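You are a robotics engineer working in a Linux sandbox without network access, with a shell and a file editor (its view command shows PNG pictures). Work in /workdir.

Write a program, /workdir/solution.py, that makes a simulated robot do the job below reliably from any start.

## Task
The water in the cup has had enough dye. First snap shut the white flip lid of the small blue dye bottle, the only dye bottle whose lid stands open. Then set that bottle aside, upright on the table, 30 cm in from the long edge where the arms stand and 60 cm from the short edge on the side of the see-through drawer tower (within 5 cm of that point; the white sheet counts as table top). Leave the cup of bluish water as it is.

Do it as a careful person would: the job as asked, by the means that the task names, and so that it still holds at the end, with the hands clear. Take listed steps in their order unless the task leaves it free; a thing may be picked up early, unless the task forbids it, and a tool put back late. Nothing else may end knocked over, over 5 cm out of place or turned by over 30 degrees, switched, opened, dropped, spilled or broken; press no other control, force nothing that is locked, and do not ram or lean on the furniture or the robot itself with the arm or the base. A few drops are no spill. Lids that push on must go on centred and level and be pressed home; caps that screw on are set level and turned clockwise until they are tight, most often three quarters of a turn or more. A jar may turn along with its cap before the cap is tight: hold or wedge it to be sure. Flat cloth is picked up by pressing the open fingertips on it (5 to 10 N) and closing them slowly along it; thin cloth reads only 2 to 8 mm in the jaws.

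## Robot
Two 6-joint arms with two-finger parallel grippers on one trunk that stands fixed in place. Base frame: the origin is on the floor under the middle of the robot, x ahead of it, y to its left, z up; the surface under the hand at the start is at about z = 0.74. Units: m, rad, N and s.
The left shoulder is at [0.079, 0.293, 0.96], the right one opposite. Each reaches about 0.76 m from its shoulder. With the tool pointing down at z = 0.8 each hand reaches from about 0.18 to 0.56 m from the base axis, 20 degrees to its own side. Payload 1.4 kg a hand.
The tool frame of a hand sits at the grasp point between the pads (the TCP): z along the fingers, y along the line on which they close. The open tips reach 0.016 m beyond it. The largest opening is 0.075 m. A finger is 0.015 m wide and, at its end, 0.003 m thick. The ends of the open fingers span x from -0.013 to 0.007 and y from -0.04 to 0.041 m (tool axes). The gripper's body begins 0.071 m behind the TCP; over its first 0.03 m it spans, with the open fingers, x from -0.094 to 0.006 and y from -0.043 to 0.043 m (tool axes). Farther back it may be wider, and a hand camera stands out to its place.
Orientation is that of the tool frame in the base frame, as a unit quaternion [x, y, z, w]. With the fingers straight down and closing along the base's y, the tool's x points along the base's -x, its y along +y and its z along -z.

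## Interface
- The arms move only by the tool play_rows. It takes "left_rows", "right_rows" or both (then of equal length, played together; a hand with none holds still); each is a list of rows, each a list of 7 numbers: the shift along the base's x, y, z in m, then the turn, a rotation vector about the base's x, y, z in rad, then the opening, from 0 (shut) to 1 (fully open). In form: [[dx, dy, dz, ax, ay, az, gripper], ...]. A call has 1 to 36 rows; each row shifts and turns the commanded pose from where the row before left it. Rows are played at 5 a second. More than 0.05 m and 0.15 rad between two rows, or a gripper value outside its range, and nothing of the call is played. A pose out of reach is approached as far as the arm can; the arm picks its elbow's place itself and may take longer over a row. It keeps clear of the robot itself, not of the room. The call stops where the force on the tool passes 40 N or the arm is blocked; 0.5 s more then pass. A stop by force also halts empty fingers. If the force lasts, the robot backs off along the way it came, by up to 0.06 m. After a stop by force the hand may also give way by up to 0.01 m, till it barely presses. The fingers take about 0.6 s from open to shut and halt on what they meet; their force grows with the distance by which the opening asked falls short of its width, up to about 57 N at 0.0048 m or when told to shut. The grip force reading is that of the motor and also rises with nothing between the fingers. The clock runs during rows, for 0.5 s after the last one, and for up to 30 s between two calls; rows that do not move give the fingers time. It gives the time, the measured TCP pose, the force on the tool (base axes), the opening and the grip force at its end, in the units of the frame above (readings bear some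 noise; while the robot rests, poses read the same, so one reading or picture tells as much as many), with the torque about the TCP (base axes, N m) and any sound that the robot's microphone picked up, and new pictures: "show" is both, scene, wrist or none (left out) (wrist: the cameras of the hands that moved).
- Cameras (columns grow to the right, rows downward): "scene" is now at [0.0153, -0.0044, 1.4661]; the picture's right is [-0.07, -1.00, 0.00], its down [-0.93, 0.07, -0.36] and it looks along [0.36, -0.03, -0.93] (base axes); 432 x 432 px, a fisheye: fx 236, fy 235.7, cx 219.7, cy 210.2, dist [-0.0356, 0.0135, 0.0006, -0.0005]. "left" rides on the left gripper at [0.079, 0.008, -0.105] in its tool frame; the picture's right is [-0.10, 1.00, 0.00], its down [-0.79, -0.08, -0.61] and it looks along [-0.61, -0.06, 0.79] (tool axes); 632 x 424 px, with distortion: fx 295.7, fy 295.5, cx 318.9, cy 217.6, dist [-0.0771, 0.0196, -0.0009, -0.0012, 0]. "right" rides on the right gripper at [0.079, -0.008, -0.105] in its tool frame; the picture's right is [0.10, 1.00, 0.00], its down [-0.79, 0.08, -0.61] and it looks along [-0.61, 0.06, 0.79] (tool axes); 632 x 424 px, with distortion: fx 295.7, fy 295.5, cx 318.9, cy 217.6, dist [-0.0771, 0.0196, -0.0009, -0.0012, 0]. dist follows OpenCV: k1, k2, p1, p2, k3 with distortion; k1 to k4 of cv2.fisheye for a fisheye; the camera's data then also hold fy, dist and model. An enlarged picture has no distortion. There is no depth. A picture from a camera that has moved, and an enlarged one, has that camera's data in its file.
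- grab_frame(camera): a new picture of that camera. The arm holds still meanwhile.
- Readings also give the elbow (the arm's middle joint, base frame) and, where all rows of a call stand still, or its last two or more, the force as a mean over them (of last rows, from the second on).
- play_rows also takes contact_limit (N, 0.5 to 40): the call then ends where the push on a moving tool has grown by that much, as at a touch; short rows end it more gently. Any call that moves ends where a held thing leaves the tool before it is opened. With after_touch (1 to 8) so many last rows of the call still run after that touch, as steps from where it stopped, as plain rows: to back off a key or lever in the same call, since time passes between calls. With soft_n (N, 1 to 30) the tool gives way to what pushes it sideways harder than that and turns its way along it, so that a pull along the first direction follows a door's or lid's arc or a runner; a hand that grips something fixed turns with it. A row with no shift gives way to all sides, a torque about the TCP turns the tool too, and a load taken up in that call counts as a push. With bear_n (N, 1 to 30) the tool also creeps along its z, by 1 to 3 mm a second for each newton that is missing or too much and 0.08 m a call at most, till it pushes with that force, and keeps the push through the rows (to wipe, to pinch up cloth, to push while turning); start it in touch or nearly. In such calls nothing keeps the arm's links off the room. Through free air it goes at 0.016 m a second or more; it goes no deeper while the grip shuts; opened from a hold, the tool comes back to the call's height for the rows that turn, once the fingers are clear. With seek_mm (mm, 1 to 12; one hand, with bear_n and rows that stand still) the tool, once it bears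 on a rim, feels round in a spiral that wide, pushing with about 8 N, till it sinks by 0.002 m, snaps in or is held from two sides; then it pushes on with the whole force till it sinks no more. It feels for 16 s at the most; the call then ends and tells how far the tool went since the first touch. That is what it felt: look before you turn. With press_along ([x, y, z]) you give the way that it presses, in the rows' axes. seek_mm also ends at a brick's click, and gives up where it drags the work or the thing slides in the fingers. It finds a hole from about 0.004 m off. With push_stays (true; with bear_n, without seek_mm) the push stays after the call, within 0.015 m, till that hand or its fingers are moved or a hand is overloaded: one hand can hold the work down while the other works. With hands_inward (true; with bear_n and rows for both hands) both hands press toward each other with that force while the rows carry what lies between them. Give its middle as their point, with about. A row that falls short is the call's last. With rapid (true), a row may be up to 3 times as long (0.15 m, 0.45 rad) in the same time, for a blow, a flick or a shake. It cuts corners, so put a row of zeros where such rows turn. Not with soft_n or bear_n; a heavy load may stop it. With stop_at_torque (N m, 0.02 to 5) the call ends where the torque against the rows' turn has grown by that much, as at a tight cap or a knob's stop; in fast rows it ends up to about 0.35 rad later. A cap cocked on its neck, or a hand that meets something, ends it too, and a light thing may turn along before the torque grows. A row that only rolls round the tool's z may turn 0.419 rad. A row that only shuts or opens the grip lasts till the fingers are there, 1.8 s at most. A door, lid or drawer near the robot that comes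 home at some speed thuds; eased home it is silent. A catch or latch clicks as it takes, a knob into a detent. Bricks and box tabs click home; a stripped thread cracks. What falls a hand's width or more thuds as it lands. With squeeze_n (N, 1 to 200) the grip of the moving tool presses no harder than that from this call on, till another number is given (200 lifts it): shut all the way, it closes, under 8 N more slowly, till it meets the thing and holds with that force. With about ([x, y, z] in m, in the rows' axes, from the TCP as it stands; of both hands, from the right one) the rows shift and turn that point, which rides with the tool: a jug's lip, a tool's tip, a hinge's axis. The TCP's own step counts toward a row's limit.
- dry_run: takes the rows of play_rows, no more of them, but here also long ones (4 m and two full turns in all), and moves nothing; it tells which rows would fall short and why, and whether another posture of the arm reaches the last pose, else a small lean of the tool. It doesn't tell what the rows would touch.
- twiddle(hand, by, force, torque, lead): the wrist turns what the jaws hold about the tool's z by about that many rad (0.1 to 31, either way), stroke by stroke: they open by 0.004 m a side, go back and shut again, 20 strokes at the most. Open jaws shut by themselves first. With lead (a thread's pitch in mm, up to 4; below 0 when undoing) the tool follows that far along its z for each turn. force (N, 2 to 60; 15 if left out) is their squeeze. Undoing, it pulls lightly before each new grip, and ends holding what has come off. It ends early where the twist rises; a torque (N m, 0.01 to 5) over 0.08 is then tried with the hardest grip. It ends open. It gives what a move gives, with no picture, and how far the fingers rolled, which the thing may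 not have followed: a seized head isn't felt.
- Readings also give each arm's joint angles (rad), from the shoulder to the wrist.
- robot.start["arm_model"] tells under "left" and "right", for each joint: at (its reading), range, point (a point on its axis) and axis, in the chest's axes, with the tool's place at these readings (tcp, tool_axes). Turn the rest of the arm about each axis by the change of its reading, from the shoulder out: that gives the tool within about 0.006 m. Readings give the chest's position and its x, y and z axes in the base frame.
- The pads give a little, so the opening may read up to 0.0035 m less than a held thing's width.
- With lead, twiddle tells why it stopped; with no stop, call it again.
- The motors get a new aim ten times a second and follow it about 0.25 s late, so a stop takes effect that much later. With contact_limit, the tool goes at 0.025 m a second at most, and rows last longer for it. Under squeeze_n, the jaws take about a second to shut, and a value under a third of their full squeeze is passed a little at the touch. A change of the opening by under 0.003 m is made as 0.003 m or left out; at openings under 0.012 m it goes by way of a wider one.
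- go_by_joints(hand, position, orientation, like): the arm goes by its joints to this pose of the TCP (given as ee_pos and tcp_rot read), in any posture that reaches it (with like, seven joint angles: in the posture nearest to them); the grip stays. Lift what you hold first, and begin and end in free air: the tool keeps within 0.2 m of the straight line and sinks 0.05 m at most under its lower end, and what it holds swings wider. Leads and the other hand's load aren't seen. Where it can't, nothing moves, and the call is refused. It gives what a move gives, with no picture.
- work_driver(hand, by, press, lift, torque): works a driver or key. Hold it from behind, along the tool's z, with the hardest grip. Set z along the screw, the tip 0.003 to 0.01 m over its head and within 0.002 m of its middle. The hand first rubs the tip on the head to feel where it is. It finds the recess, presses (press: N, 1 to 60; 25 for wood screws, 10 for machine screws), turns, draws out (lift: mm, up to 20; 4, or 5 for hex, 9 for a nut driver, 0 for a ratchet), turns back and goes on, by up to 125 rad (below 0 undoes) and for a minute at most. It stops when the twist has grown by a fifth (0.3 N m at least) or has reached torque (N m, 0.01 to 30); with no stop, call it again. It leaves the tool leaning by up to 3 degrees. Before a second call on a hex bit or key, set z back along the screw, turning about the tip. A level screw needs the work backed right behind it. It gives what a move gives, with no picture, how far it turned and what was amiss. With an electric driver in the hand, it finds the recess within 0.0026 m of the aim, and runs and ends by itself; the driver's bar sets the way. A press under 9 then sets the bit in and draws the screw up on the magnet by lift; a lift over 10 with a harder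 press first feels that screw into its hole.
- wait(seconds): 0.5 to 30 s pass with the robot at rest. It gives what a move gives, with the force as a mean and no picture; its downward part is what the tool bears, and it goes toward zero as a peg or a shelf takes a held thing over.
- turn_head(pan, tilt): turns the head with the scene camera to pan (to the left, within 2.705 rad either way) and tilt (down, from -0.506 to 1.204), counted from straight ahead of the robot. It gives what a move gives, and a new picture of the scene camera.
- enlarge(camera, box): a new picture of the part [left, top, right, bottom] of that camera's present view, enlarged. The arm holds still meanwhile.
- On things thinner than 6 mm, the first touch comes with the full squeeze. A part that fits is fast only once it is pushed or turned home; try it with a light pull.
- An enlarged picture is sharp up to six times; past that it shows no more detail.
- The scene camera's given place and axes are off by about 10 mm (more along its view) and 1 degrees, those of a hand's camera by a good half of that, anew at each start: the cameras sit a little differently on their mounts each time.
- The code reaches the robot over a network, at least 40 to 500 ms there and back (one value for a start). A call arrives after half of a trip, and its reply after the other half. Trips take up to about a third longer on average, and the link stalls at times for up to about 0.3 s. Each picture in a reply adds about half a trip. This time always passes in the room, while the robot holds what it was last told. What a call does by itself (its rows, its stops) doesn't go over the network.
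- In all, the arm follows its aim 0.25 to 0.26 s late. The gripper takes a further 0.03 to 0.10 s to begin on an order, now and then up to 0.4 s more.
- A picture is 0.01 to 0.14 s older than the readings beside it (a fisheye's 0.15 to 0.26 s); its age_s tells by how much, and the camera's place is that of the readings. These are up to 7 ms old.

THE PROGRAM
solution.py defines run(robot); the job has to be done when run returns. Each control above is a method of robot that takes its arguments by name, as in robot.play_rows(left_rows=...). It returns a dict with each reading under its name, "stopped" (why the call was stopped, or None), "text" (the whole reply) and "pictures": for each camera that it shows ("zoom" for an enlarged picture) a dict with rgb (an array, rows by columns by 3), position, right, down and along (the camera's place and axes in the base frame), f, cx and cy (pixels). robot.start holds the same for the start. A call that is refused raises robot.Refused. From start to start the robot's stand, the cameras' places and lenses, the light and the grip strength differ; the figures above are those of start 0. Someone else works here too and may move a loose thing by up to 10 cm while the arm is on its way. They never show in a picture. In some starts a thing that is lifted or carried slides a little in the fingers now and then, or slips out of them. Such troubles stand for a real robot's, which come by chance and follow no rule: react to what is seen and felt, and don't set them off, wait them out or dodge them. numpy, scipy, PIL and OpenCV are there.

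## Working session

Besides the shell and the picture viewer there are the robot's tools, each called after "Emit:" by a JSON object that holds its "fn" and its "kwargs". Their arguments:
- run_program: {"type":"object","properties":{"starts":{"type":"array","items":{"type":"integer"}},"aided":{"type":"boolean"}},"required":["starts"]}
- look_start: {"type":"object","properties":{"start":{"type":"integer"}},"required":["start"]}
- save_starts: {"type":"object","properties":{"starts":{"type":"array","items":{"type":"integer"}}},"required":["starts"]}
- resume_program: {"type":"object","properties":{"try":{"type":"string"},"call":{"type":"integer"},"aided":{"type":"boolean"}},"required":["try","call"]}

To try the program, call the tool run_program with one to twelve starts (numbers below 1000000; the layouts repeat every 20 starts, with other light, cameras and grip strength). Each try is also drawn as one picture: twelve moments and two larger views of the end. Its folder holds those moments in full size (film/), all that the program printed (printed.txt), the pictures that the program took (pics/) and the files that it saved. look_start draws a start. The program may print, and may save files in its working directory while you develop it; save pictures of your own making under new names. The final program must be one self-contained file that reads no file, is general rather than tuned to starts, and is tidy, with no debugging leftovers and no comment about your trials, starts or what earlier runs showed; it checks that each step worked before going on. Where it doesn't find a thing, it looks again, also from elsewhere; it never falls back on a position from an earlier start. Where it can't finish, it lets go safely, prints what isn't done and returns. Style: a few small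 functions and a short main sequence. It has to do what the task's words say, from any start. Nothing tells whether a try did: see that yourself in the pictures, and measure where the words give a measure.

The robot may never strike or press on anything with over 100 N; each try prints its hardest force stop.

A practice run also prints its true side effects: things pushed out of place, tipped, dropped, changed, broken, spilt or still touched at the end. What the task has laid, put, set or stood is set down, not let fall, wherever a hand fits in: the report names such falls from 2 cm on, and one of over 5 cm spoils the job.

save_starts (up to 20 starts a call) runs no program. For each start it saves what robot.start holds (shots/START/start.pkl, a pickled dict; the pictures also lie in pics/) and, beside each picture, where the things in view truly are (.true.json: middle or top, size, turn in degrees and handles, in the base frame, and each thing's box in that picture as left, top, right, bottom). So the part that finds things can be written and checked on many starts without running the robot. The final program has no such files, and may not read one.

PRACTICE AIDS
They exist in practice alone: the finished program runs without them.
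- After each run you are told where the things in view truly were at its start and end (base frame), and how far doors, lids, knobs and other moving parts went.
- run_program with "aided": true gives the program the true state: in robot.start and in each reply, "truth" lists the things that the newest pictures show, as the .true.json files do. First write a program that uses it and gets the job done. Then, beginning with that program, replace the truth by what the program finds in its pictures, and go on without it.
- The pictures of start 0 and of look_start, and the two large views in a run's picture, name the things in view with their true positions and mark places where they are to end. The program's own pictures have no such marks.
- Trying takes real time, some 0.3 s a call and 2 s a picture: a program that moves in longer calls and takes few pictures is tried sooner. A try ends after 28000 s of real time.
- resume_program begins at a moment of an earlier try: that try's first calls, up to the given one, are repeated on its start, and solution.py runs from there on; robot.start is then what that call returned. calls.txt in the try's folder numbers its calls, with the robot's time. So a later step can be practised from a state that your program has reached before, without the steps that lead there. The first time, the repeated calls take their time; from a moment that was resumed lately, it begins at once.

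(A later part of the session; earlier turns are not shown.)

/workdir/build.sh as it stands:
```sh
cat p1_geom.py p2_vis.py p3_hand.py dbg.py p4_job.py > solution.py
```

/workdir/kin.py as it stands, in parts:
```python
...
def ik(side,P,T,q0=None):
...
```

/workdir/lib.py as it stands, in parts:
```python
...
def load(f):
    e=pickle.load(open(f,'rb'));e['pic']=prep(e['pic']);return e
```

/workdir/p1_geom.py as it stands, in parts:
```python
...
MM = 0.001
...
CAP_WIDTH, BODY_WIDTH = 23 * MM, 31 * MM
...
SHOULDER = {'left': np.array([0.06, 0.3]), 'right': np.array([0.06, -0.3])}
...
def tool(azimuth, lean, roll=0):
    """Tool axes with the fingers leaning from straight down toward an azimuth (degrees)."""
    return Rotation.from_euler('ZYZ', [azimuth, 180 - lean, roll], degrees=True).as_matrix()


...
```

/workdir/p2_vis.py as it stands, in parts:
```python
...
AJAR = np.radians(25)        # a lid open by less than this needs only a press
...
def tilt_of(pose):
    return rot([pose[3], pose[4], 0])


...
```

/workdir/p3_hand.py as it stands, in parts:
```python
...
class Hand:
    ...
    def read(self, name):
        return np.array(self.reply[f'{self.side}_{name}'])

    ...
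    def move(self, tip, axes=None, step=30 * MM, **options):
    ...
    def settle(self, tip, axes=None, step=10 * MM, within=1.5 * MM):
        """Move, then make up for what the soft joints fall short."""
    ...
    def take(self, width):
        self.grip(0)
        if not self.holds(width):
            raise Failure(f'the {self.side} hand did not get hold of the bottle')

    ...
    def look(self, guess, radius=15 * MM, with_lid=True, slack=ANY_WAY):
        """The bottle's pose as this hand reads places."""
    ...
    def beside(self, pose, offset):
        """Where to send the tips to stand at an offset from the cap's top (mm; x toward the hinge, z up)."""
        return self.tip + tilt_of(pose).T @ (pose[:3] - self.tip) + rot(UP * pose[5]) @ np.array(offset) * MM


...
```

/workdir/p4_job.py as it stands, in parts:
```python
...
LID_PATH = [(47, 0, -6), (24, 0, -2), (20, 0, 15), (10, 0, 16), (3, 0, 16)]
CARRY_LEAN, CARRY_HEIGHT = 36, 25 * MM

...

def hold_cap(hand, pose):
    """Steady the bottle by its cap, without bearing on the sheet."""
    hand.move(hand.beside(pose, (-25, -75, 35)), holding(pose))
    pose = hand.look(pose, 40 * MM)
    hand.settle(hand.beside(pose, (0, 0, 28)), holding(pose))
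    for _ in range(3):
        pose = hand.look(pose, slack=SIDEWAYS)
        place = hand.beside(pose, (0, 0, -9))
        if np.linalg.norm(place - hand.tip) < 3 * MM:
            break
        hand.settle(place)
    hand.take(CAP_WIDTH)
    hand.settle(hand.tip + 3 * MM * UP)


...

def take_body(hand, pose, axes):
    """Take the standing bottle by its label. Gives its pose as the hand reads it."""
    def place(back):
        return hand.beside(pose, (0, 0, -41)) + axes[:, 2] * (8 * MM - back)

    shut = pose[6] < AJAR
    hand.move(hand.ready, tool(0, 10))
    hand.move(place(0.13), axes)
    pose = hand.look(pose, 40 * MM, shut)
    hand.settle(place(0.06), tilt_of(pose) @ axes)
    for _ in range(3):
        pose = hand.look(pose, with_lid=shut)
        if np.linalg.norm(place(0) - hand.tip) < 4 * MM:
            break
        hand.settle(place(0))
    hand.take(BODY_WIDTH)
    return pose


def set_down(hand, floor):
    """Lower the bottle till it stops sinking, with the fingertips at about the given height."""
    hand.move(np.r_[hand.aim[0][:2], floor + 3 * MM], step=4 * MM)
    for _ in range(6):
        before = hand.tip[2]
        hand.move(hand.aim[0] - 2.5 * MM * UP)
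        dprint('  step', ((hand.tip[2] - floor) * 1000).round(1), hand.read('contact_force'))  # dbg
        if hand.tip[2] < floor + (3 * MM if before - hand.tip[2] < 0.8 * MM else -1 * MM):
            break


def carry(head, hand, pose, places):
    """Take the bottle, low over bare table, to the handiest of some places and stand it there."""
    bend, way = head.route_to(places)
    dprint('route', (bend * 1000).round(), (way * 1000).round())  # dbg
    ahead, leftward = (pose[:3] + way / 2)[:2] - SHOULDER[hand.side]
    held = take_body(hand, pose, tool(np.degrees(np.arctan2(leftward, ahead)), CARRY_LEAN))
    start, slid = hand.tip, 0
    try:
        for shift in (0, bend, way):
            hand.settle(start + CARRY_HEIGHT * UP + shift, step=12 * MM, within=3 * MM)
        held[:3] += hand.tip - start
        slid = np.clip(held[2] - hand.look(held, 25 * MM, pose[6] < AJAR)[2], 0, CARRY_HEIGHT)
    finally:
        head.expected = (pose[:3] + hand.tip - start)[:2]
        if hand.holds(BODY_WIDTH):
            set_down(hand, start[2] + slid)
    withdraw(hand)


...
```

Emit:
{"fn": "run_program", "kwargs": {"starts": [4], "aided": true}}

```text
start 4: the program ran to its end; ended at 25 s after 242 calls; force stops 0; side effects: none; picture: runs/023_start4/film.png
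truly, at the start (base frame, m): blue dye lid middle [0.3, -0.001, 0.816], turned to 150.0 degrees (shut 0.0, open 165.0); blue dye bottle middle [0.322, 0.01, 0.775], turned 118.0 degrees; table middle top [0.54, 0.095, 0.74], turned 90.0 degrees; bottle cap middle [0.322, 0.01, 0.805], turned 118.0 degrees; plastic cup middle [0.411, 0.078, 0.764], turned 90.0 degrees; small measuring spoon middle [0.368, 0.191, 0.745], turned 58.0 degrees; rose scent vial middle [0.302, -0.055, 0.768], turned 115.0 degrees; poster board middle [0.436, 0.095, 0.74], its own corners [[0.614, -0.184, 0.74], [0.614, 0.373, 0.74], [0.259, 0.374, 0.74], [0.258, -0.184, 0.74]], 100% lying open; big measuring spoon middle [0.445, 0.182, 0.751], turned 12.0 degrees; vial cap middle [0.325, -0.35, 0.746], turned 90.0 degrees; lamp head middle [0.496, 0.38, 1.025], turned to 0.2 degrees (shut 0.0, open 45.0); citric acid tub lid middle [0.302, -0.495, 0.824], turned 100.0 degrees; stir stick middle [0.66, -0.01, 0.741], turned -110.0 degrees; citric acid tub middle [0.302, -0.495, 0.784], turned 100.0 degrees; glass mixing bowl middle [0.465, -0.485, 0.783], turned 90.0 degrees; spare cup middle [0.72, 0.11, 0.763], turned 90.0 degrees
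truly, at the end (base frame, m): blue dye lid middle [0.3, -0.001, 0.816], turned to 150.0 degrees (shut 0.0, open 165.0); blue dye bottle middle [0.322, 0.01, 0.775], turned 118.0 degrees; table middle top [0.54, 0.095, 0.74], turned 90.0 degrees; bottle cap middle [0.322, 0.01, 0.805], turned 118.0 degrees; rose scent vial middle [0.302, -0.055, 0.768], turned 115.0 degrees; lamp head middle [0.496, 0.38, 1.025], turned to 0.2 degrees (shut 0.0, open 45.0); plastic cup middle [0.411, 0.078, 0.764], turned 90.0 degrees; red dye bottle middle [0.3, 0.455, 0.774], turned 78.0 degrees; small measuring spoon middle [0.368, 0.191, 0.745], turned 58.0 degrees; poster board middle [0.436, 0.095, 0.74], its own corners [[0.614, -0.184, 0.74], [0.614, 0.373, 0.74], [0.259, 0.374, 0.74], [0.258, -0.184, 0.74]], 100% lying open; yellow dye bottle middle [0.308, 0.507, 0.774], turned 87.0 degrees; vial cap middle [0.325, -0.35, 0.746], turned 90.0 degrees; big measuring spoon middle [0.445, 0.182, 0.751], turned 12.0 degrees; stir stick middle [0.66, -0.01, 0.741], turned -110.0 degrees; citric acid tub lid middle [0.302, -0.495, 0.824], turned 100.0 degrees; work lamp middle [0.519, 0.532, 0.913], turned -99.0 degrees
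truly, parts that move: blue dye lid turns from 0 (shut) to 165 (open) degrees: 150 at the start, 150 to 150 on the way, 150 at the end; lamp head turns from 0 (shut) to 45 (open) degrees: 0.2 at the start, 0.2 to 0.2 on the way, 0.2 at the end
```

```bash
cd /workdir && cp old/solution_020.py solution.py && python3 - <<'EOF'
import pickle
o=pickle.load(open('runs/023_start4/map.pkl','rb'))
c=lambda t:'.' if 'every row' in t else ('B' if 'body' in t else 'j')
print('columns: lean 24 | 30 | 36, each az 25 35 45 55 65')
for y in (-0.06,0.0,0.06,0.13):
    print(y,'   '.join(f'x{x} '+'|'.join(''.join(c(o[x,y,a,l]) for a in (25,35,45,55,65)) for l in (24,30,36)) for x in (0.25,0.27,0.29,0.31)))
print({t[:110] for t in o.values() if c(t)=='j'}.pop() if any(c(t)=='j' for t in o.values()) else '')
EOF
```

```text
columns: lean 24 | 30 | 36, each az 25 35 45 55 65
-0.06 x0.25 BBB..|BBBB.|BBBBB   x0.27 BB...|BBB..|BBBB.   x0.29 B....|BB...|BBB..   x0.31 .....|B....|BB...
0.0 x0.25 BBB..|BBBB.|BBBBB   x0.27 BB...|BBB..|BBBB.   x0.29 B....|BB...|BBB..   x0.31 .....|B....|BB...
0.06 x0.25 BBB..|BBBB.|BBBBB   x0.27 BB...|BBB..|BBBB.   x0.29 B....|BB...|BBB..   x0.31 .....|B....|BB...
0.13 x0.25 BBB..|BBBB.|BBBBB   x0.27 BB...|BBB..|BBBB.   x0.29 B....|BB...|BBB..   x0.31 .....|B....|BB...
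```

```bash
cd /workdir && grep -h 'out of reach' runs/018_start[79]/dbg.txt runs/020_start29/dbg.txt | cut -c1-220; python3 - <<'EOF'
import pickle,re,kin,numpy as np
o=pickle.load(open('runs/023_start4/map.pkl','rb'))
for x in (0.27,0.29,0.31):
  for l,a in ((36,25),(36,35),(36,45),(30,35)):
    t=o[x,0.06,a,l];T=kin.tool(a,l);w=[]
    for b in (0.13,0.06,0):
        q,e=kin.ik('right',np.array([x,.06,.765])+T[:,2]*(-0.008-b),T);P=kin.fk('right',q,True)[2];w.append(np.round(P[4][[0,2]],3).tolist())
    print(x,l,a,re.sub(r'right hand would fall short: |the arm would meet the robot.s ','',t)[:62],w)
EOF
```

```text
  >> right 146.5 {'right hand out of reach, approached as far as the arm can': "row 1 (row 1: the arm can't take that pose from this posture; short by 0.0 m and 0.07 rad)"} None
  >> left 71.3 {'left hand out of reach, approached as far as the arm can': 'row 6 (row 6: joint 4 at its end (1 is at the shoulder); short by 0.005 m and 0.0 rad)'} None
  >> left 75.2 {'left hand out of reach, approached as far as the arm can': 'row 5 (row 5: joint 4 at its end (1 is at the shoulder); short by 0.005 m and 0.0 rad)'} None
0.27 36 25 row 2, 3 (row 2: body; short by 0.01 m and 0.0 rad; no clear p [[0.132, 1.104], [0.166, 1.046], [0.195, 0.997]]
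0.27 36 35 row 2, 3 (row 2: body; short by 0.009 m and 0.0 rad; no clear  [[0.141, 1.101], [0.171, 1.043], [0.198, 0.994]]
0.27 36 45 row 2, 3 (row 2: body; short by 0.009 m and 0.0 rad; no clear  [[0.153, 1.098], [0.18, 1.041], [0.203, 0.993]]
0.27 30 35 row 3 (row 3: body; short by 0.049 m and 0.0 rad; no clear pos [[0.165, 1.117], [0.191, 1.056], [0.214, 1.004]]
0.29 36 25 row 2, 3 (row 2: body; short by 0.01 m and 0.0 rad; no clear p [[0.15, 1.103], [0.183, 1.045], [0.213, 0.996]]
0.29 36 35 row 2, 3 (row 2: body; short by 0.009 m and 0.0 rad; no clear  [[0.158, 1.1], [0.189, 1.043], [0.216, 0.994]]
0.29 36 45 row 2, 3 (row 2: body; short by 0.009 m and 0.0 rad; another p [[0.17, 1.098], [0.197, 1.041], [0.221, 0.992]]
0.29 30 35 row 3 (row 3: body; short by 0.049 m and 0.0 rad; another post [[0.183, 1.117], [0.21, 1.056], [0.233, 1.004]]
0.31 36 25 row 2, 3 (row 2: body; short by 0.01 m and 0.0 rad; another po [[0.167, 1.102], [0.201, 1.045], [0.231, 0.996]]
0.31 36 35 row 2, 3 (row 2: body; short by 0.009 m and 0.0 rad; another p [[0.176, 1.1], [0.207, 1.042], [0.234, 0.993]]
0.31 36 45 every row is in reach [[0.187, 1.098], [0.215, 1.041], [0.239, 0.992]]
0.31 30 35 every row is in reach [[0.201, 1.116], [0.228, 1.055], [0.251, 1.003]]
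```

```bash
cd /workdir && python3 - <<'EOF'
import kin,numpy as np
for P in ([.55,-.07],[.57,-.02],[.60,-.02],[.62,-.02],[.64,-.02],[.62,.03]):
    print(P,[(a,[ (round(kin.ik('right',np.r_[P,z]-kin.tool(a,36)[:,2]*0.008,kin.tool(a,36))[1]*1000)) for z in (.76,.81)]) for a in (28,38,50,60,72)])
p=open('p4_job.py').read()
p=p.replace('''def hold_cap(''','''def carrying(pose, way):
    """Tool axes that take the bottle from the right shoulder's side; close by they turn aside from the trunk."""
    ahead, leftward = (pose[:3] + way / 2)[:2] - SHOULDER['right']
    azimuth = max(np.degrees(np.arctan2(leftward, ahead)), np.interp(pose[0], [0.25, 0.37], [72, 34]))
    return tilt_of(pose) @ tool(azimuth, 36)


def hold_cap(''',1)
old=p[p.index('def take_body('):p.index('def set_down(')]
p=p.replace(old,'''def take_body(hand, pose, way):
    """Take the standing bottle by its label. Gives its pose as the hand reads it."""
    def place(back):
        return hand.beside(pose, (0, 0, -41)) + tilt_of(pose).T @ axes[:, 2] * (8 * MM - back)

    shut, axes = pose[6] < AJAR, carrying(pose, way)
    hand.move(hand.ready, tool(0, 10))
    hand.move(place(0.13), axes)
    pose = hand.look(pose, 40 * MM, shut)
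    axes = carrying(pose, way)
    hand.settle(place(0.06), axes)
    for _ in range(3):
        pose = hand.look(pose, with_lid=shut)
        if np.linalg.norm(place(0) - hand.tip) < 4 * MM:
            break
        hand.settle(place(0))
    hand.take(BODY_WIDTH)
    return pose


''')
p=p.replace('''    ahead, leftward = (pose[:3] + way / 2)[:2] - SHOULDER[hand.side]
    held = take_body(hand, pose, tool(np.degrees(np.arctan2(leftward, ahead)), CARRY_LEAN))
''','''    held = take_body(hand, pose, way)
''').replace("CARRY_LEAN, CARRY_HEIGHT = 36, 25 * MM","CARRY_HEIGHT = 25 * MM")
open('p4_job.py','w').write(p)
EOF
grep -n 'def beside' -A3 p3_hand.py
```

```text
[0.55, -0.07] [(28, [0, 0]), (38, [0, 0]), (50, [0, 0]), (60, [0, 0]), (72, [0, 0])]
[0.57, -0.02] [(28, [0, 0]), (38, [0, 0]), (50, [0, 0]), (60, [0, 0]), (72, [0, 0])]
[0.6, -0.02] [(28, [0, 0]), (38, [0, 0]), (50, [0, 0]), (60, [0, 0]), (72, [0, 1])]
[0.62, -0.02] [(28, [0, 0]), (38, [0, 0]), (50, [0, 0]), (60, [0, 3]), (72, [9, 13])]
[0.64, -0.02] [(28, [0, 2]), (38, [1, 4]), (50, [5, 9]), (60, [12, 15]), (72, [21, 25])]
[0.62, 0.03] [(28, [3, 6]), (38, [3, 7]), (50, [7, 10]), (60, [12, 15]), (72, [21, 24])]
154:    def beside(self, pose, offset):
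155-        """Where to send the tips to stand at an offset from the cap's top (mm; x toward the hinge, z up)."""
156-        return self.tip + tilt_of(pose).T @ (pose[:3] - self.tip) + rot(UP * pose[5]) @ np.array(offset) * MM
157-
```

```bash
cd /workdir && cat build.sh && wc -l p1_geom.py p2_vis.py p3_hand.py dbg.py p4_job.py && cat p4_job.py && cat dbg.py
```

```text
cat p1_geom.py p2_vis.py p3_hand.py dbg.py p4_job.py > solution.py
   63 p1_geom.py
  247 p2_vis.py
  163 p3_hand.py
   50 dbg.py
  193 p4_job.py
  716 total
# ---------------------------------------------------------------- the steps
LID_PATH = [(47, 0, -6), (24, 0, -2), (20, 0, 15), (10, 0, 16), (3, 0, 16)]
CARRY_HEIGHT = 25 * MM


def holding(pose):
    """Tool axes that take the cap from above, leaning away from the lid's path."""
    return turned(pose, 180, np.interp(pose[0], [0.28, 0.44], [-34, -14]))


def closing(pose):
    """Tool axes that reach under the open lid, clear of the holding hand."""
    return turned(pose, 205, np.interp(pose[0], [0.28, 0.44], [40, 60]), 90)


def carrying(pose, way):
    """Tool axes that take the bottle from the right shoulder's side; close by they turn aside from the trunk."""
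    ahead, leftward = (pose[:3] + way / 2)[:2] - SHOULDER['right']
    azimuth = max(np.degrees(np.arctan2(leftward, ahead)), np.interp(pose[0], [0.25, 0.37], [72, 34]))
    return tilt_of(pose) @ tool(azimuth, 36)


def hold_cap(hand, pose):
    """Steady the bottle by its cap, without bearing on the sheet."""
    hand.move(hand.beside(pose, (-25, -75, 35)), holding(pose))
    pose = hand.look(pose, 40 * MM)
    hand.settle(hand.beside(pose, (0, 0, 28)), holding(pose))
    for _ in range(3):
        pose = hand.look(pose, slack=SIDEWAYS)
        place = hand.beside(pose, (0, 0, -9))
        if np.linalg.norm(place - hand.tip) < 3 * MM:
            break
        hand.settle(place)
    hand.take(CAP_WIDTH)
    hand.settle(hand.tip + 3 * MM * UP)


def swing_lid(hand, pose):
    """Swing the lid over with the shut fingertips, from underneath to on top of it."""
    pose = hand.look(pose, 40 * MM, with_lid=False)
    hand.settle(hand.beside(pose, (55, 0, 5)), closing(pose))
    pose = hand.look(pose, with_lid=False)
    for offset in LID_PATH:
        hand.settle(hand.beside(pose, offset), step=4 * MM, within=2.5 * MM)
    return pose


def press_lid(hand, pose):
    """Press down in small steps till the catch clicks or the lid gives no more."""
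    pose = hand.look(pose, 10 * MM, with_lid=False)
    hand.settle(hand.beside(pose, (-3, 0, 16)), step=4 * MM, within=2.5 * MM)
    for _ in range(14):
        if not hand.clicked and hand.tip[2] - hand.aim[0][2] < 15 * MM:
            hand.move(hand.aim[0] - 2.5 * MM * UP)
            dprint('press', hand.read('contact_force'), (hand.tip * 1000).round(1), ((hand.aim[0] - hand.tip) * 1000).round(1))  # dbg
    hand.move(hand.tip + 12 * MM * UP, step=4 * MM)


def bring_within_reach(head, hand):
    """The bottle's pose, after fetching it nearer if it stands where the left hand cannot steady it."""
    pose = head.find_bottle()
    away = pose[:2] - SHOULDER['left']
    if pose[6] < AJAR or np.linalg.norm(away) < HOLDING_REACH:
        return pose
    bearings = np.arctan2(away[1], away[0]) + np.linspace(-0.25, 0.25, 21)
    places = [SHOULDER['left'] + r * np.array([np.cos(a), np.sin(a)]) for r in (0.38, 0.4, 0.42) for a in bearings]
    carry(head, hand, pose, places)
    return head.find_bottle()


def shut_lid(head, left, right):
    """Shut the lid. It is fast once it has clicked, or if it lay flat and takes a firm press without a click."""
    pose = bring_within_reach(head, right)
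    stood_open = pose[6] > AJAR
    right.opening = 0
    right.move(right.ready, tool(0, 10))
    right.move(right.beside(pose, (60, 15, 40)), closing(pose))
    if stood_open:
        hold_cap(left, pose)
    pose = swing_lid(right, pose)
    withdraw(left)
    press_lid(right, pose)
    if stood_open and not right.clicked:
        raise Failure('the lid did not click shut')
    head.lid_is_shut = True


def take_body(hand, pose, way):
    """Take the standing bottle by its label. Gives its pose as the hand reads it."""
    def place(back):
        return hand.beside(pose, (0, 0, -41)) + tilt_of(pose).T @ axes[:, 2] * (8 * MM - back)

    shut, axes = pose[6] < AJAR, carrying(pose, way)
    hand.move(hand.ready, tool(0, 10))
    hand.move(place(0.13), axes)
    pose = hand.look(pose, 40 * MM, shut)
    axes = carrying(pose, way)
    hand.settle(place(0.06), axes)
    for _ in range(3):
        pose = hand.look(pose, with_lid=shut)
        if np.linalg.norm(place(0) - hand.tip) < 4 * MM:
            break
        hand.settle(place(0))
    hand.take(BODY_WIDTH)
    return pose


def set_down(hand, floor):
    """Lower the bottle till it stops sinking, with the fingertips at about the given height."""
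    hand.move(np.r_[hand.aim[0][:2], floor + 3 * MM], step=4 * MM)
    for _ in range(6):
        before = hand.tip[2]
        hand.move(hand.aim[0] - 2.5 * MM * UP)
        dprint('  step', ((hand.tip[2] - floor) * 1000).round(1), hand.read('contact_force'))  # dbg
        if hand.tip[2] < floor + (3 * MM if before - hand.tip[2] < 0.8 * MM else -1 * MM):
            break


def carry(head, hand, pose, places):
    """Take the bottle, low over bare table, to the handiest of some places and stand it there."""
    bend, way = head.route_to(places)
    dprint('route', (bend * 1000).round(), (way * 1000).round())  # dbg
    held = take_body(hand, pose, way)
    start, slid = hand.tip, 0
    try:
        for shift in (0, bend, way):
            hand.settle(start + CARRY_HEIGHT * UP + shift, step=12 * MM, within=3 * MM)
        held[:3] += hand.tip - start
        slid = np.clip(held[2] - hand.look(held, 25 * MM, pose[6] < AJAR)[2], 0, CARRY_HEIGHT)
    finally:
        head.expected = (pose[:3] + hand.tip - start)[:2]
        if hand.holds(BODY_WIDTH):
            set_down(hand, start[2] + slid)
    withdraw(hand)


def set_aside(head, left, right):
    for _ in range(3):
        pose = head.find_bottle()
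        dprint('way', ((head.goal - pose[:3])[:2] * 1000).round())  # dbg
        if np.linalg.norm(head.goal[:2] - pose[:2]) < 20 * MM:
            return
        carry(head, right, pose, [head.goal[:2]])
    raise Failure('the bottle does not stand at its place')


def withdraw(hand):
    """Let go, draw the fingers back and up, and park."""
    if np.linalg.norm(hand.tip - hand.home) < 30 * MM:
        return
    if hand.read('grip_width') > 10 * MM:
        hand.grip(1)
    rise = TABLE_Z + 0.11 - hand.tip[2]
    if rise > 0:
        hand.move(hand.tip + rise * (UP - hand.axes[:, 2] * [1, 1, 0]), step=10 * MM)
    hand.move(hand.ready, tool(0, 10))
    hand.opening = 1
    hand.park()


def calibrate(head, left, right):
    left.calibrate([left.home, (0.3, 0.25, 0.93)])
    right.calibrate([(0.36, -0.08, 0.93), (0.4, -0.15, 0.93)])


def succeeds(robot, action, *arguments):
    try:
        action(*arguments)
        return True
    except (Failure, robot.Refused, ValueError) as trouble:
        print(trouble)
        return False


def attempt(step, head, left, right):
    """Do a step and clear the hands; start afresh where it goes wrong."""
    for _ in range(4):
        done = succeeds(head.robot, step, head, left, right)
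        for hand in (left, right):
            any(succeeds(head.robot, withdraw, hand) for _ in range(3))
        if done:
            return True
    return False


def run(robot):
    robot = spy(robot)  # dbg
    team = Head(robot), Hand(robot, 'left'), Hand(robot, 'right')
    prelude(*team)  # dbg
    if not (attempt(calibrate, *team) and attempt(shut_lid, *team)):
        print('Not done: the lid is not shut and the bottle is not set aside.')
    elif not attempt(set_aside, *team):
        print('Not done: the lid is shut, but the bottle is not set aside.')
import pickle
np.set_printoptions(precision=4,suppress=True,linewidth=200)
DBG=[]
def dprint(*a):
    DBG.append(' '.join(str(x) for x in a));open('dbg.txt','a').write(DBG[-1]+'\n')
def draw(cam,x,with_lid=True,s=2):
    im=cv2.resize(cam['rgb'],None,fx=s,fy=s,interpolation=cv2.INTER_CUBIC);vis=visible(cam,x,with_lid);pts=outlines(cam,x)
    for k in vis:
        for u,v in project(cam,pts[k])[vis[k]]: cv2.circle(im,(int(round((u+.5)*s-.5)),int(round((v+.5)*s-.5))),1,(255,0,0),-1)
    u,v=(project(cam,x[:3]-tilt_of(x)[:,2]*0.025)*s).astype(int);r=int(0.055*cam['f']/np.linalg.norm(x[:3]-cam['position'])*s)
    return cv2.warpAffine(im,np.array([[200/r,0,200-u*200/r],[0,200/r,200-v*200/r]]),(400,400),flags=cv2.INTER_AREA)
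def thing(r,name):
    for t in r.get('truth') or []:
        if t['name']==name:return t
def state(r):
    l=thing(r,'blue dye lid');b=thing(r,'blue dye bottle');c=thing(r,'plastic cup')
    return (l and l.get('now'),b and (b['centre'],b['tilt'],b['yaw']),c and (c['centre'][:2],c['yaw'])) if b else ''
LOG=[]
def note(hand,cam,guess,pose,share,radius,with_lid,slack,view=None):
    n=len(LOG);LOG.append(n)
    e=dict(side=hand.side if hand else 'scene',pic={k:v for k,v in cam.items() if k!='grey'},view=view,guess=guess,pose=pose,share=share,radius=radius,with_lid=with_lid,slack=slack,truth=hand and LAST[0].get('truth'),tip=hand and hand.tip,axes=hand and hand.axes)
    cv2.imwrite(f'fit{n:03d}.jpg',draw(cam,pose,with_lid or not hand)[...,::-1])
    pickle.dump(e,open(f'look{n:03d}.pkl','wb'))
    dprint(n,e['side'],((hand.tip-pose[:3])@tilt_of(pose)@rot(UP*pose[5])*1000).round(1) if hand else '','at',(pose[:3]*1000).round(),np.degrees(pose[3:]).round(),round(share,2),state(LAST[0]) if hand else '')
KEYS=set()
def heard(h):
    if not KEYS: KEYS.update(h.reply)
    new={k:v for k,v in h.reply.items() if k not in KEYS and 'allow' not in k and 'so far' not in k}
    if new or h.reply['stopped']: dprint('  >>',h.side,h.reply['time'],new,h.reply['stopped'])
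LAST=[{}]
def spy(robot):
    g=robot.grab_frame
    class R:
        def __getattr__(s,n): return getattr(robot,n)
        def grab_frame(s,**k):
            LAST[0]=g(**k);return LAST[0]
    return R()

MOVES={0.3447:(90,-40),0.2767:(50,-80),0.2825:(0,90),0.3163:(70,-65),0.3596:(-45,70),0.3022:(75,-5),0.3184:(-45,40),0.2915:(-45,30)}
PRELUDE=True
def prelude(head,left,right):
    m=MOVES.get(round(float(head.robot.start['left_ee_pos'][0]),4)) if PRELUDE else None
    if m is None: return
    attempt(calibrate,head,left,right)
    pose=head.find_bottle()
    succeeds(head.robot,carry,head,right,pose,[pose[:2]+np.array(m)*MM]);withdraw(right)
    head.__init__(head.robot)
    dprint('PRELUDE done',m,state(head.robot.grab_frame(camera='scene')))
```

```bash
cd /workdir && cat p1_geom.py p3_hand.py
```

```text
"""Snap the blue dye bottle's lid shut, then set the bottle aside."""
import cv2
import numpy as np
from scipy.ndimage import map_coordinates
from scipy.optimize import least_squares
from scipy.spatial.transform import Rotation

MM = 0.001
UP = np.array([0.0, 0.0, 1.0])
TABLE_Z = 0.74
TIP = 16 * MM                # from the TCP to the fingertips
FROM_LONG_EDGE, FROM_SHORT_EDGE = 0.30, 0.60
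CAP_HEIGHT = 71.4 * MM       # from the bottle's foot to the top of its cap
CAP_WIDTH, BODY_WIDTH = 23 * MM, 31 * MM
HINGE = np.array([12.5, 0, 0.65]) * MM
HANDY_AZIMUTH = np.radians(210)
SHOULDER = {'left': np.array([0.06, 0.3]), 'right': np.array([0.06, -0.3])}
HOLDING_REACH = 0.445        # from the left shoulder, with the fingers leaning back


class Failure(Exception):
    """A step could not be done."""


# ---------------------------------------------------------------- geometry

def unit(v):
    return v / np.linalg.norm(v, axis=-1, keepdims=True)


def rot(v):
    return Rotation.from_rotvec(v).as_matrix()


def rotvec(matrix):
    return Rotation.from_matrix(matrix).as_rotvec()


def tool(azimuth, lean, roll=0):
    """Tool axes with the fingers leaning from straight down toward an azimuth (degrees)."""
    return Rotation.from_euler('ZYZ', [azimuth, 180 - lean, roll], degrees=True).as_matrix()


def project(cam, points):
    """Pixels at which a camera sees points of the base frame."""
    local = (points - cam['position']) @ np.array([cam['right'], cam['down'], cam['along']]).T
    xy = local[..., :2] / local[..., 2:]
    r = np.linalg.norm(xy, axis=-1, keepdims=True) + 1e-9
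    if cam.get('model') == 'fisheye':
        xy = xy / r * np.arctan(r) * np.polyval([*cam['dist'][::-1], 1], np.arctan(r) ** 2)
    elif cam.get('model') == 'radial':
        xy = xy * (1 + cam['dist'][0] * r ** 2 + cam['dist'][1] * r ** 4)
    return xy * [cam['f'], cam.get('fy', cam['f'])] + [cam['cx'], cam['cy']]


def sample(image, uv):
    return map_coordinates(image, [uv[..., 1], uv[..., 0]], order=1, mode='nearest')


def step_across(image, uv, across):
    return sample(image, uv + across) - sample(image, uv - across)


# ---------------------------------------------------------------- the robot

def zoom(robot, camera, view, point, half_height):
    """An enlarged picture round a point; half_height is in pixels of the plain view."""
    size = np.array(view['rgb'].shape[1::-1])
    half = size / size[1] * min(half_height, size[1] / 2 - 1)
    middle = np.clip(project(view, point), half, size - half)
    box = [int(edge) for edge in (*(middle - half), *(middle + half))]
    cam = dict(robot.enlarge(camera=camera, box=box)['pictures']['zoom'])
    cam['grey'] = cv2.GaussianBlur(np.log(cam['rgb'][..., :2].mean(2).astype(np.float32) + 25), (0, 0), 0.8)
    return cam


class Head:
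    """The head camera, with what it last knew of the bottle and the goal that it has measured."""

    def __init__(self, robot):
        self.robot, self.view, self.goal = robot, None, None
        self.expected, self.azimuth, self.lid_is_shut = np.array([0.38, 0.0]), HANDY_AZIMUTH, False

    def recognise(self, cam, guess):
        """The bottle's pose in an enlarged picture, and the share of its outline that was found."""
        pose, share = locate(cam, guess, 0.09, True)
        if not self.lid_is_shut:
            open_pose, open_share = locate_lid(cam, locate(cam, guess, 0.09, False)[0])
            dprint('shut/open', round(share, 2), round(open_share, 2), np.degrees(open_pose[5:]).round())  # dbg
            if open_pose[6] > AJAR and open_share > share - 0.08:
                return open_pose, open_share
        return np.r_[pose[:6], 0], share

    def search(self):
        """Go over the table piece by piece. Gives the bottle's pose as it appears."""
        pieces = [np.array([x, y]) for x in np.arange(0.35, 0.7, 0.15) for y in np.arange(-0.3, 0.5, 0.15)]
        pieces.sort(key=lambda piece: np.linalg.norm(piece - self.expected))
        for pan in (0, -0.3):
            self.view = self.robot.turn_head(pan=pan, tilt=1.2)['pictures']['scene']
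            for place in [self.expected, *pieces]:
                guess = np.r_[place, TABLE_Z + CAP_HEIGHT, 0, 0, self.azimuth, 0]
                cam = zoom(self.robot, 'scene', self.view, guess[:3] - 25 * MM * UP, 38)
                pose, share = self.recognise(cam, guess)
                note(None, cam, guess, pose, share, 0.09, True, ANY_WAY, self.view)  # dbg
                if share > 0.5 and has_blue_stripe(cam, pose):
                    return pose
        raise Failure('the blue dye bottle was not found standing on the table')

    def find_bottle(self):
        """The bottle's pose on the table. Its apparent size, when first seen, tells the table's distance."""
        pose = self.search()
        if self.goal is None:
            self.goal = goal_on_table(self.view, pose[2] - CAP_HEIGHT)
        sight = pose[:3] - self.view['position']
        self.expected = (pose[:3] + sight * (self.goal[2] + CAP_HEIGHT - pose[2]) / sight[2])[:2]
        self.azimuth = pose[5]
        return np.r_[self.expected, TABLE_Z + CAP_HEIGHT, 0, 0, pose[5:]]

    def route_to(self, places):
        """A clear route from where the bottle was just seen to the handiest of some places."""
        height = self.goal[2]
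        return clear_route(self.view, np.r_[self.expected, height], [np.r_[place, height] for place in places])


class Hand:
    """One arm. Places are those of the fingertips, as this arm reads them."""

    def __init__(self, robot, side):
        self.robot, self.side, self.reply = robot, side, robot.start
        self.home = np.array([0.24, 0.3 if side == 'left' else -0.46, 0.97])
        self.ready = np.array([0.34, 0.22 if side == 'left' else -0.1, 0.93])
        self.aim = self.tip, self.axes
        self.opening = 1.0
        self.clicked = False
        self.mount = np.zeros(3)    # error of the camera's given place, in tool axes

    def read(self, name):
        return np.array(self.reply[f'{self.side}_{name}'])

    @property
    def axes(self):
        return Rotation.from_quat(self.read('tcp_rot')).as_matrix()

    @property
    def tip(self):
        return self.read('ee_pos') + TIP * self.axes[:, 2]

    def rows(self, tip, axes, step):
        old_tip, old_axes = self.aim
        shift = tip - old_tip - TIP * (axes[:, 2] - old_axes[:, 2])
        turn = rotvec(axes @ old_axes.T)
        n = int(np.clip(np.ceil(max(np.linalg.norm(shift) / step, np.linalg.norm(turn) / 0.12)), 1, 34))
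        moving, still = [*(shift / n).tolist(), *(turn / n).tolist(), self.opening], [0] * 6 + [self.opening]
        return {self.side + '_rows': [moving] * n + [still] * 2}

    def move(self, tip, axes=None, step=30 * MM, **options):
        axes = self.aim[1] if axes is None else axes
        self.reply = self.robot.play_rows(**self.rows(tip, axes, step), **options)
        heard(self)  # dbg
        self.clicked |= 'click' in str(self.reply.get('heard'))
        fell_short = self.reply['stopped'] or 'out of reach' in self.reply['text']
        self.aim = (self.tip, self.axes) if fell_short else (tip, axes)
        if self.reply['stopped']:
            raise Failure(f"the {self.side} hand was stopped: {self.reply['stopped']}")

    def settle(self, tip, axes=None, step=10 * MM, within=1.5 * MM):
        """Move, then make up for what the soft joints fall short."""
        self.move(tip, axes, step)
        for _ in range(4):
            if within < np.linalg.norm(tip - self.tip) < 25 * MM:
                self.move(self.aim[0] + 0.8 * (tip - self.tip), step=step)
        if np.linalg.norm(tip - self.tip) > 8 * MM:
            raise Failure(f'the {self.side} hand does not get to its place')

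    def grip(self, opening):
        self.opening = opening
        self.move(self.aim[0], squeeze_n=15)

    def holds(self, width):
        return self.opening == 0 and abs(self.read('grip_width') - width) < 4 * MM

    def take(self, width):
        self.grip(0)
        if not self.holds(width):
            raise Failure(f'the {self.side} hand did not get hold of the bottle')

    def park(self):
        self.move(self.home, tool(0, 0))

    def picture(self, point, half_height):
        """An enlarged picture of what lies within half_height of a point."""
        view = self.robot.grab_frame(camera=self.side)['pictures'][self.side]
        cam = zoom(self.robot, self.side, view, point, half_height * view['f'] / np.linalg.norm(point - view['position']))
        cam['position'] = cam['position'] - self.axes @ self.mount
        return cam

    def calibrate(self, places):
        """Find the open fingertips in the hand's own picture, against the table."""
        found = []
        for place in places:
            self.move(np.array(place), tool(0, 0))
            found.append(finger_offset(self.picture(self.tip, 36 * MM), self.tip, self.axes, self.read('grip_width')))
            dprint('calib', self.side, (found[-1][0] * 1000).round(1), round(found[-1][1], 2))  # dbg
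            if found[-1][1] > 0.5:
                break
        self.mount += max(found, key=lambda entry: entry[1])[0]

    def look(self, guess, radius=15 * MM, with_lid=True, slack=ANY_WAY):
        """The bottle's pose as this hand reads places."""
        cam = self.picture(guess[:3] - 25 * MM * UP, 45 * MM + radius)
        pose, share = locate(cam, guess, radius, with_lid, slack)
        note(self, cam, guess, pose, share, radius, with_lid, slack)  # dbg
        if share < (0.22 if slack is SIDEWAYS else 0.4):
            raise Failure(f'the {self.side} hand does not see the bottle where it was')
        return pose

    def beside(self, pose, offset):
        """Where to send the tips to stand at an offset from the cap's top (mm; x toward the hinge, z up)."""
        return self.tip + tilt_of(pose).T @ (pose[:3] - self.tip) + rot(UP * pose[5]) @ np.array(offset) * MM


def turned(pose, azimuth, lean, roll=0):
    """Tool axes whose azimuth is counted from the bottle's hinge."""
    return tilt_of(pose) @ rot(UP * pose[5]) @ tool(azimuth, lean, roll)
```

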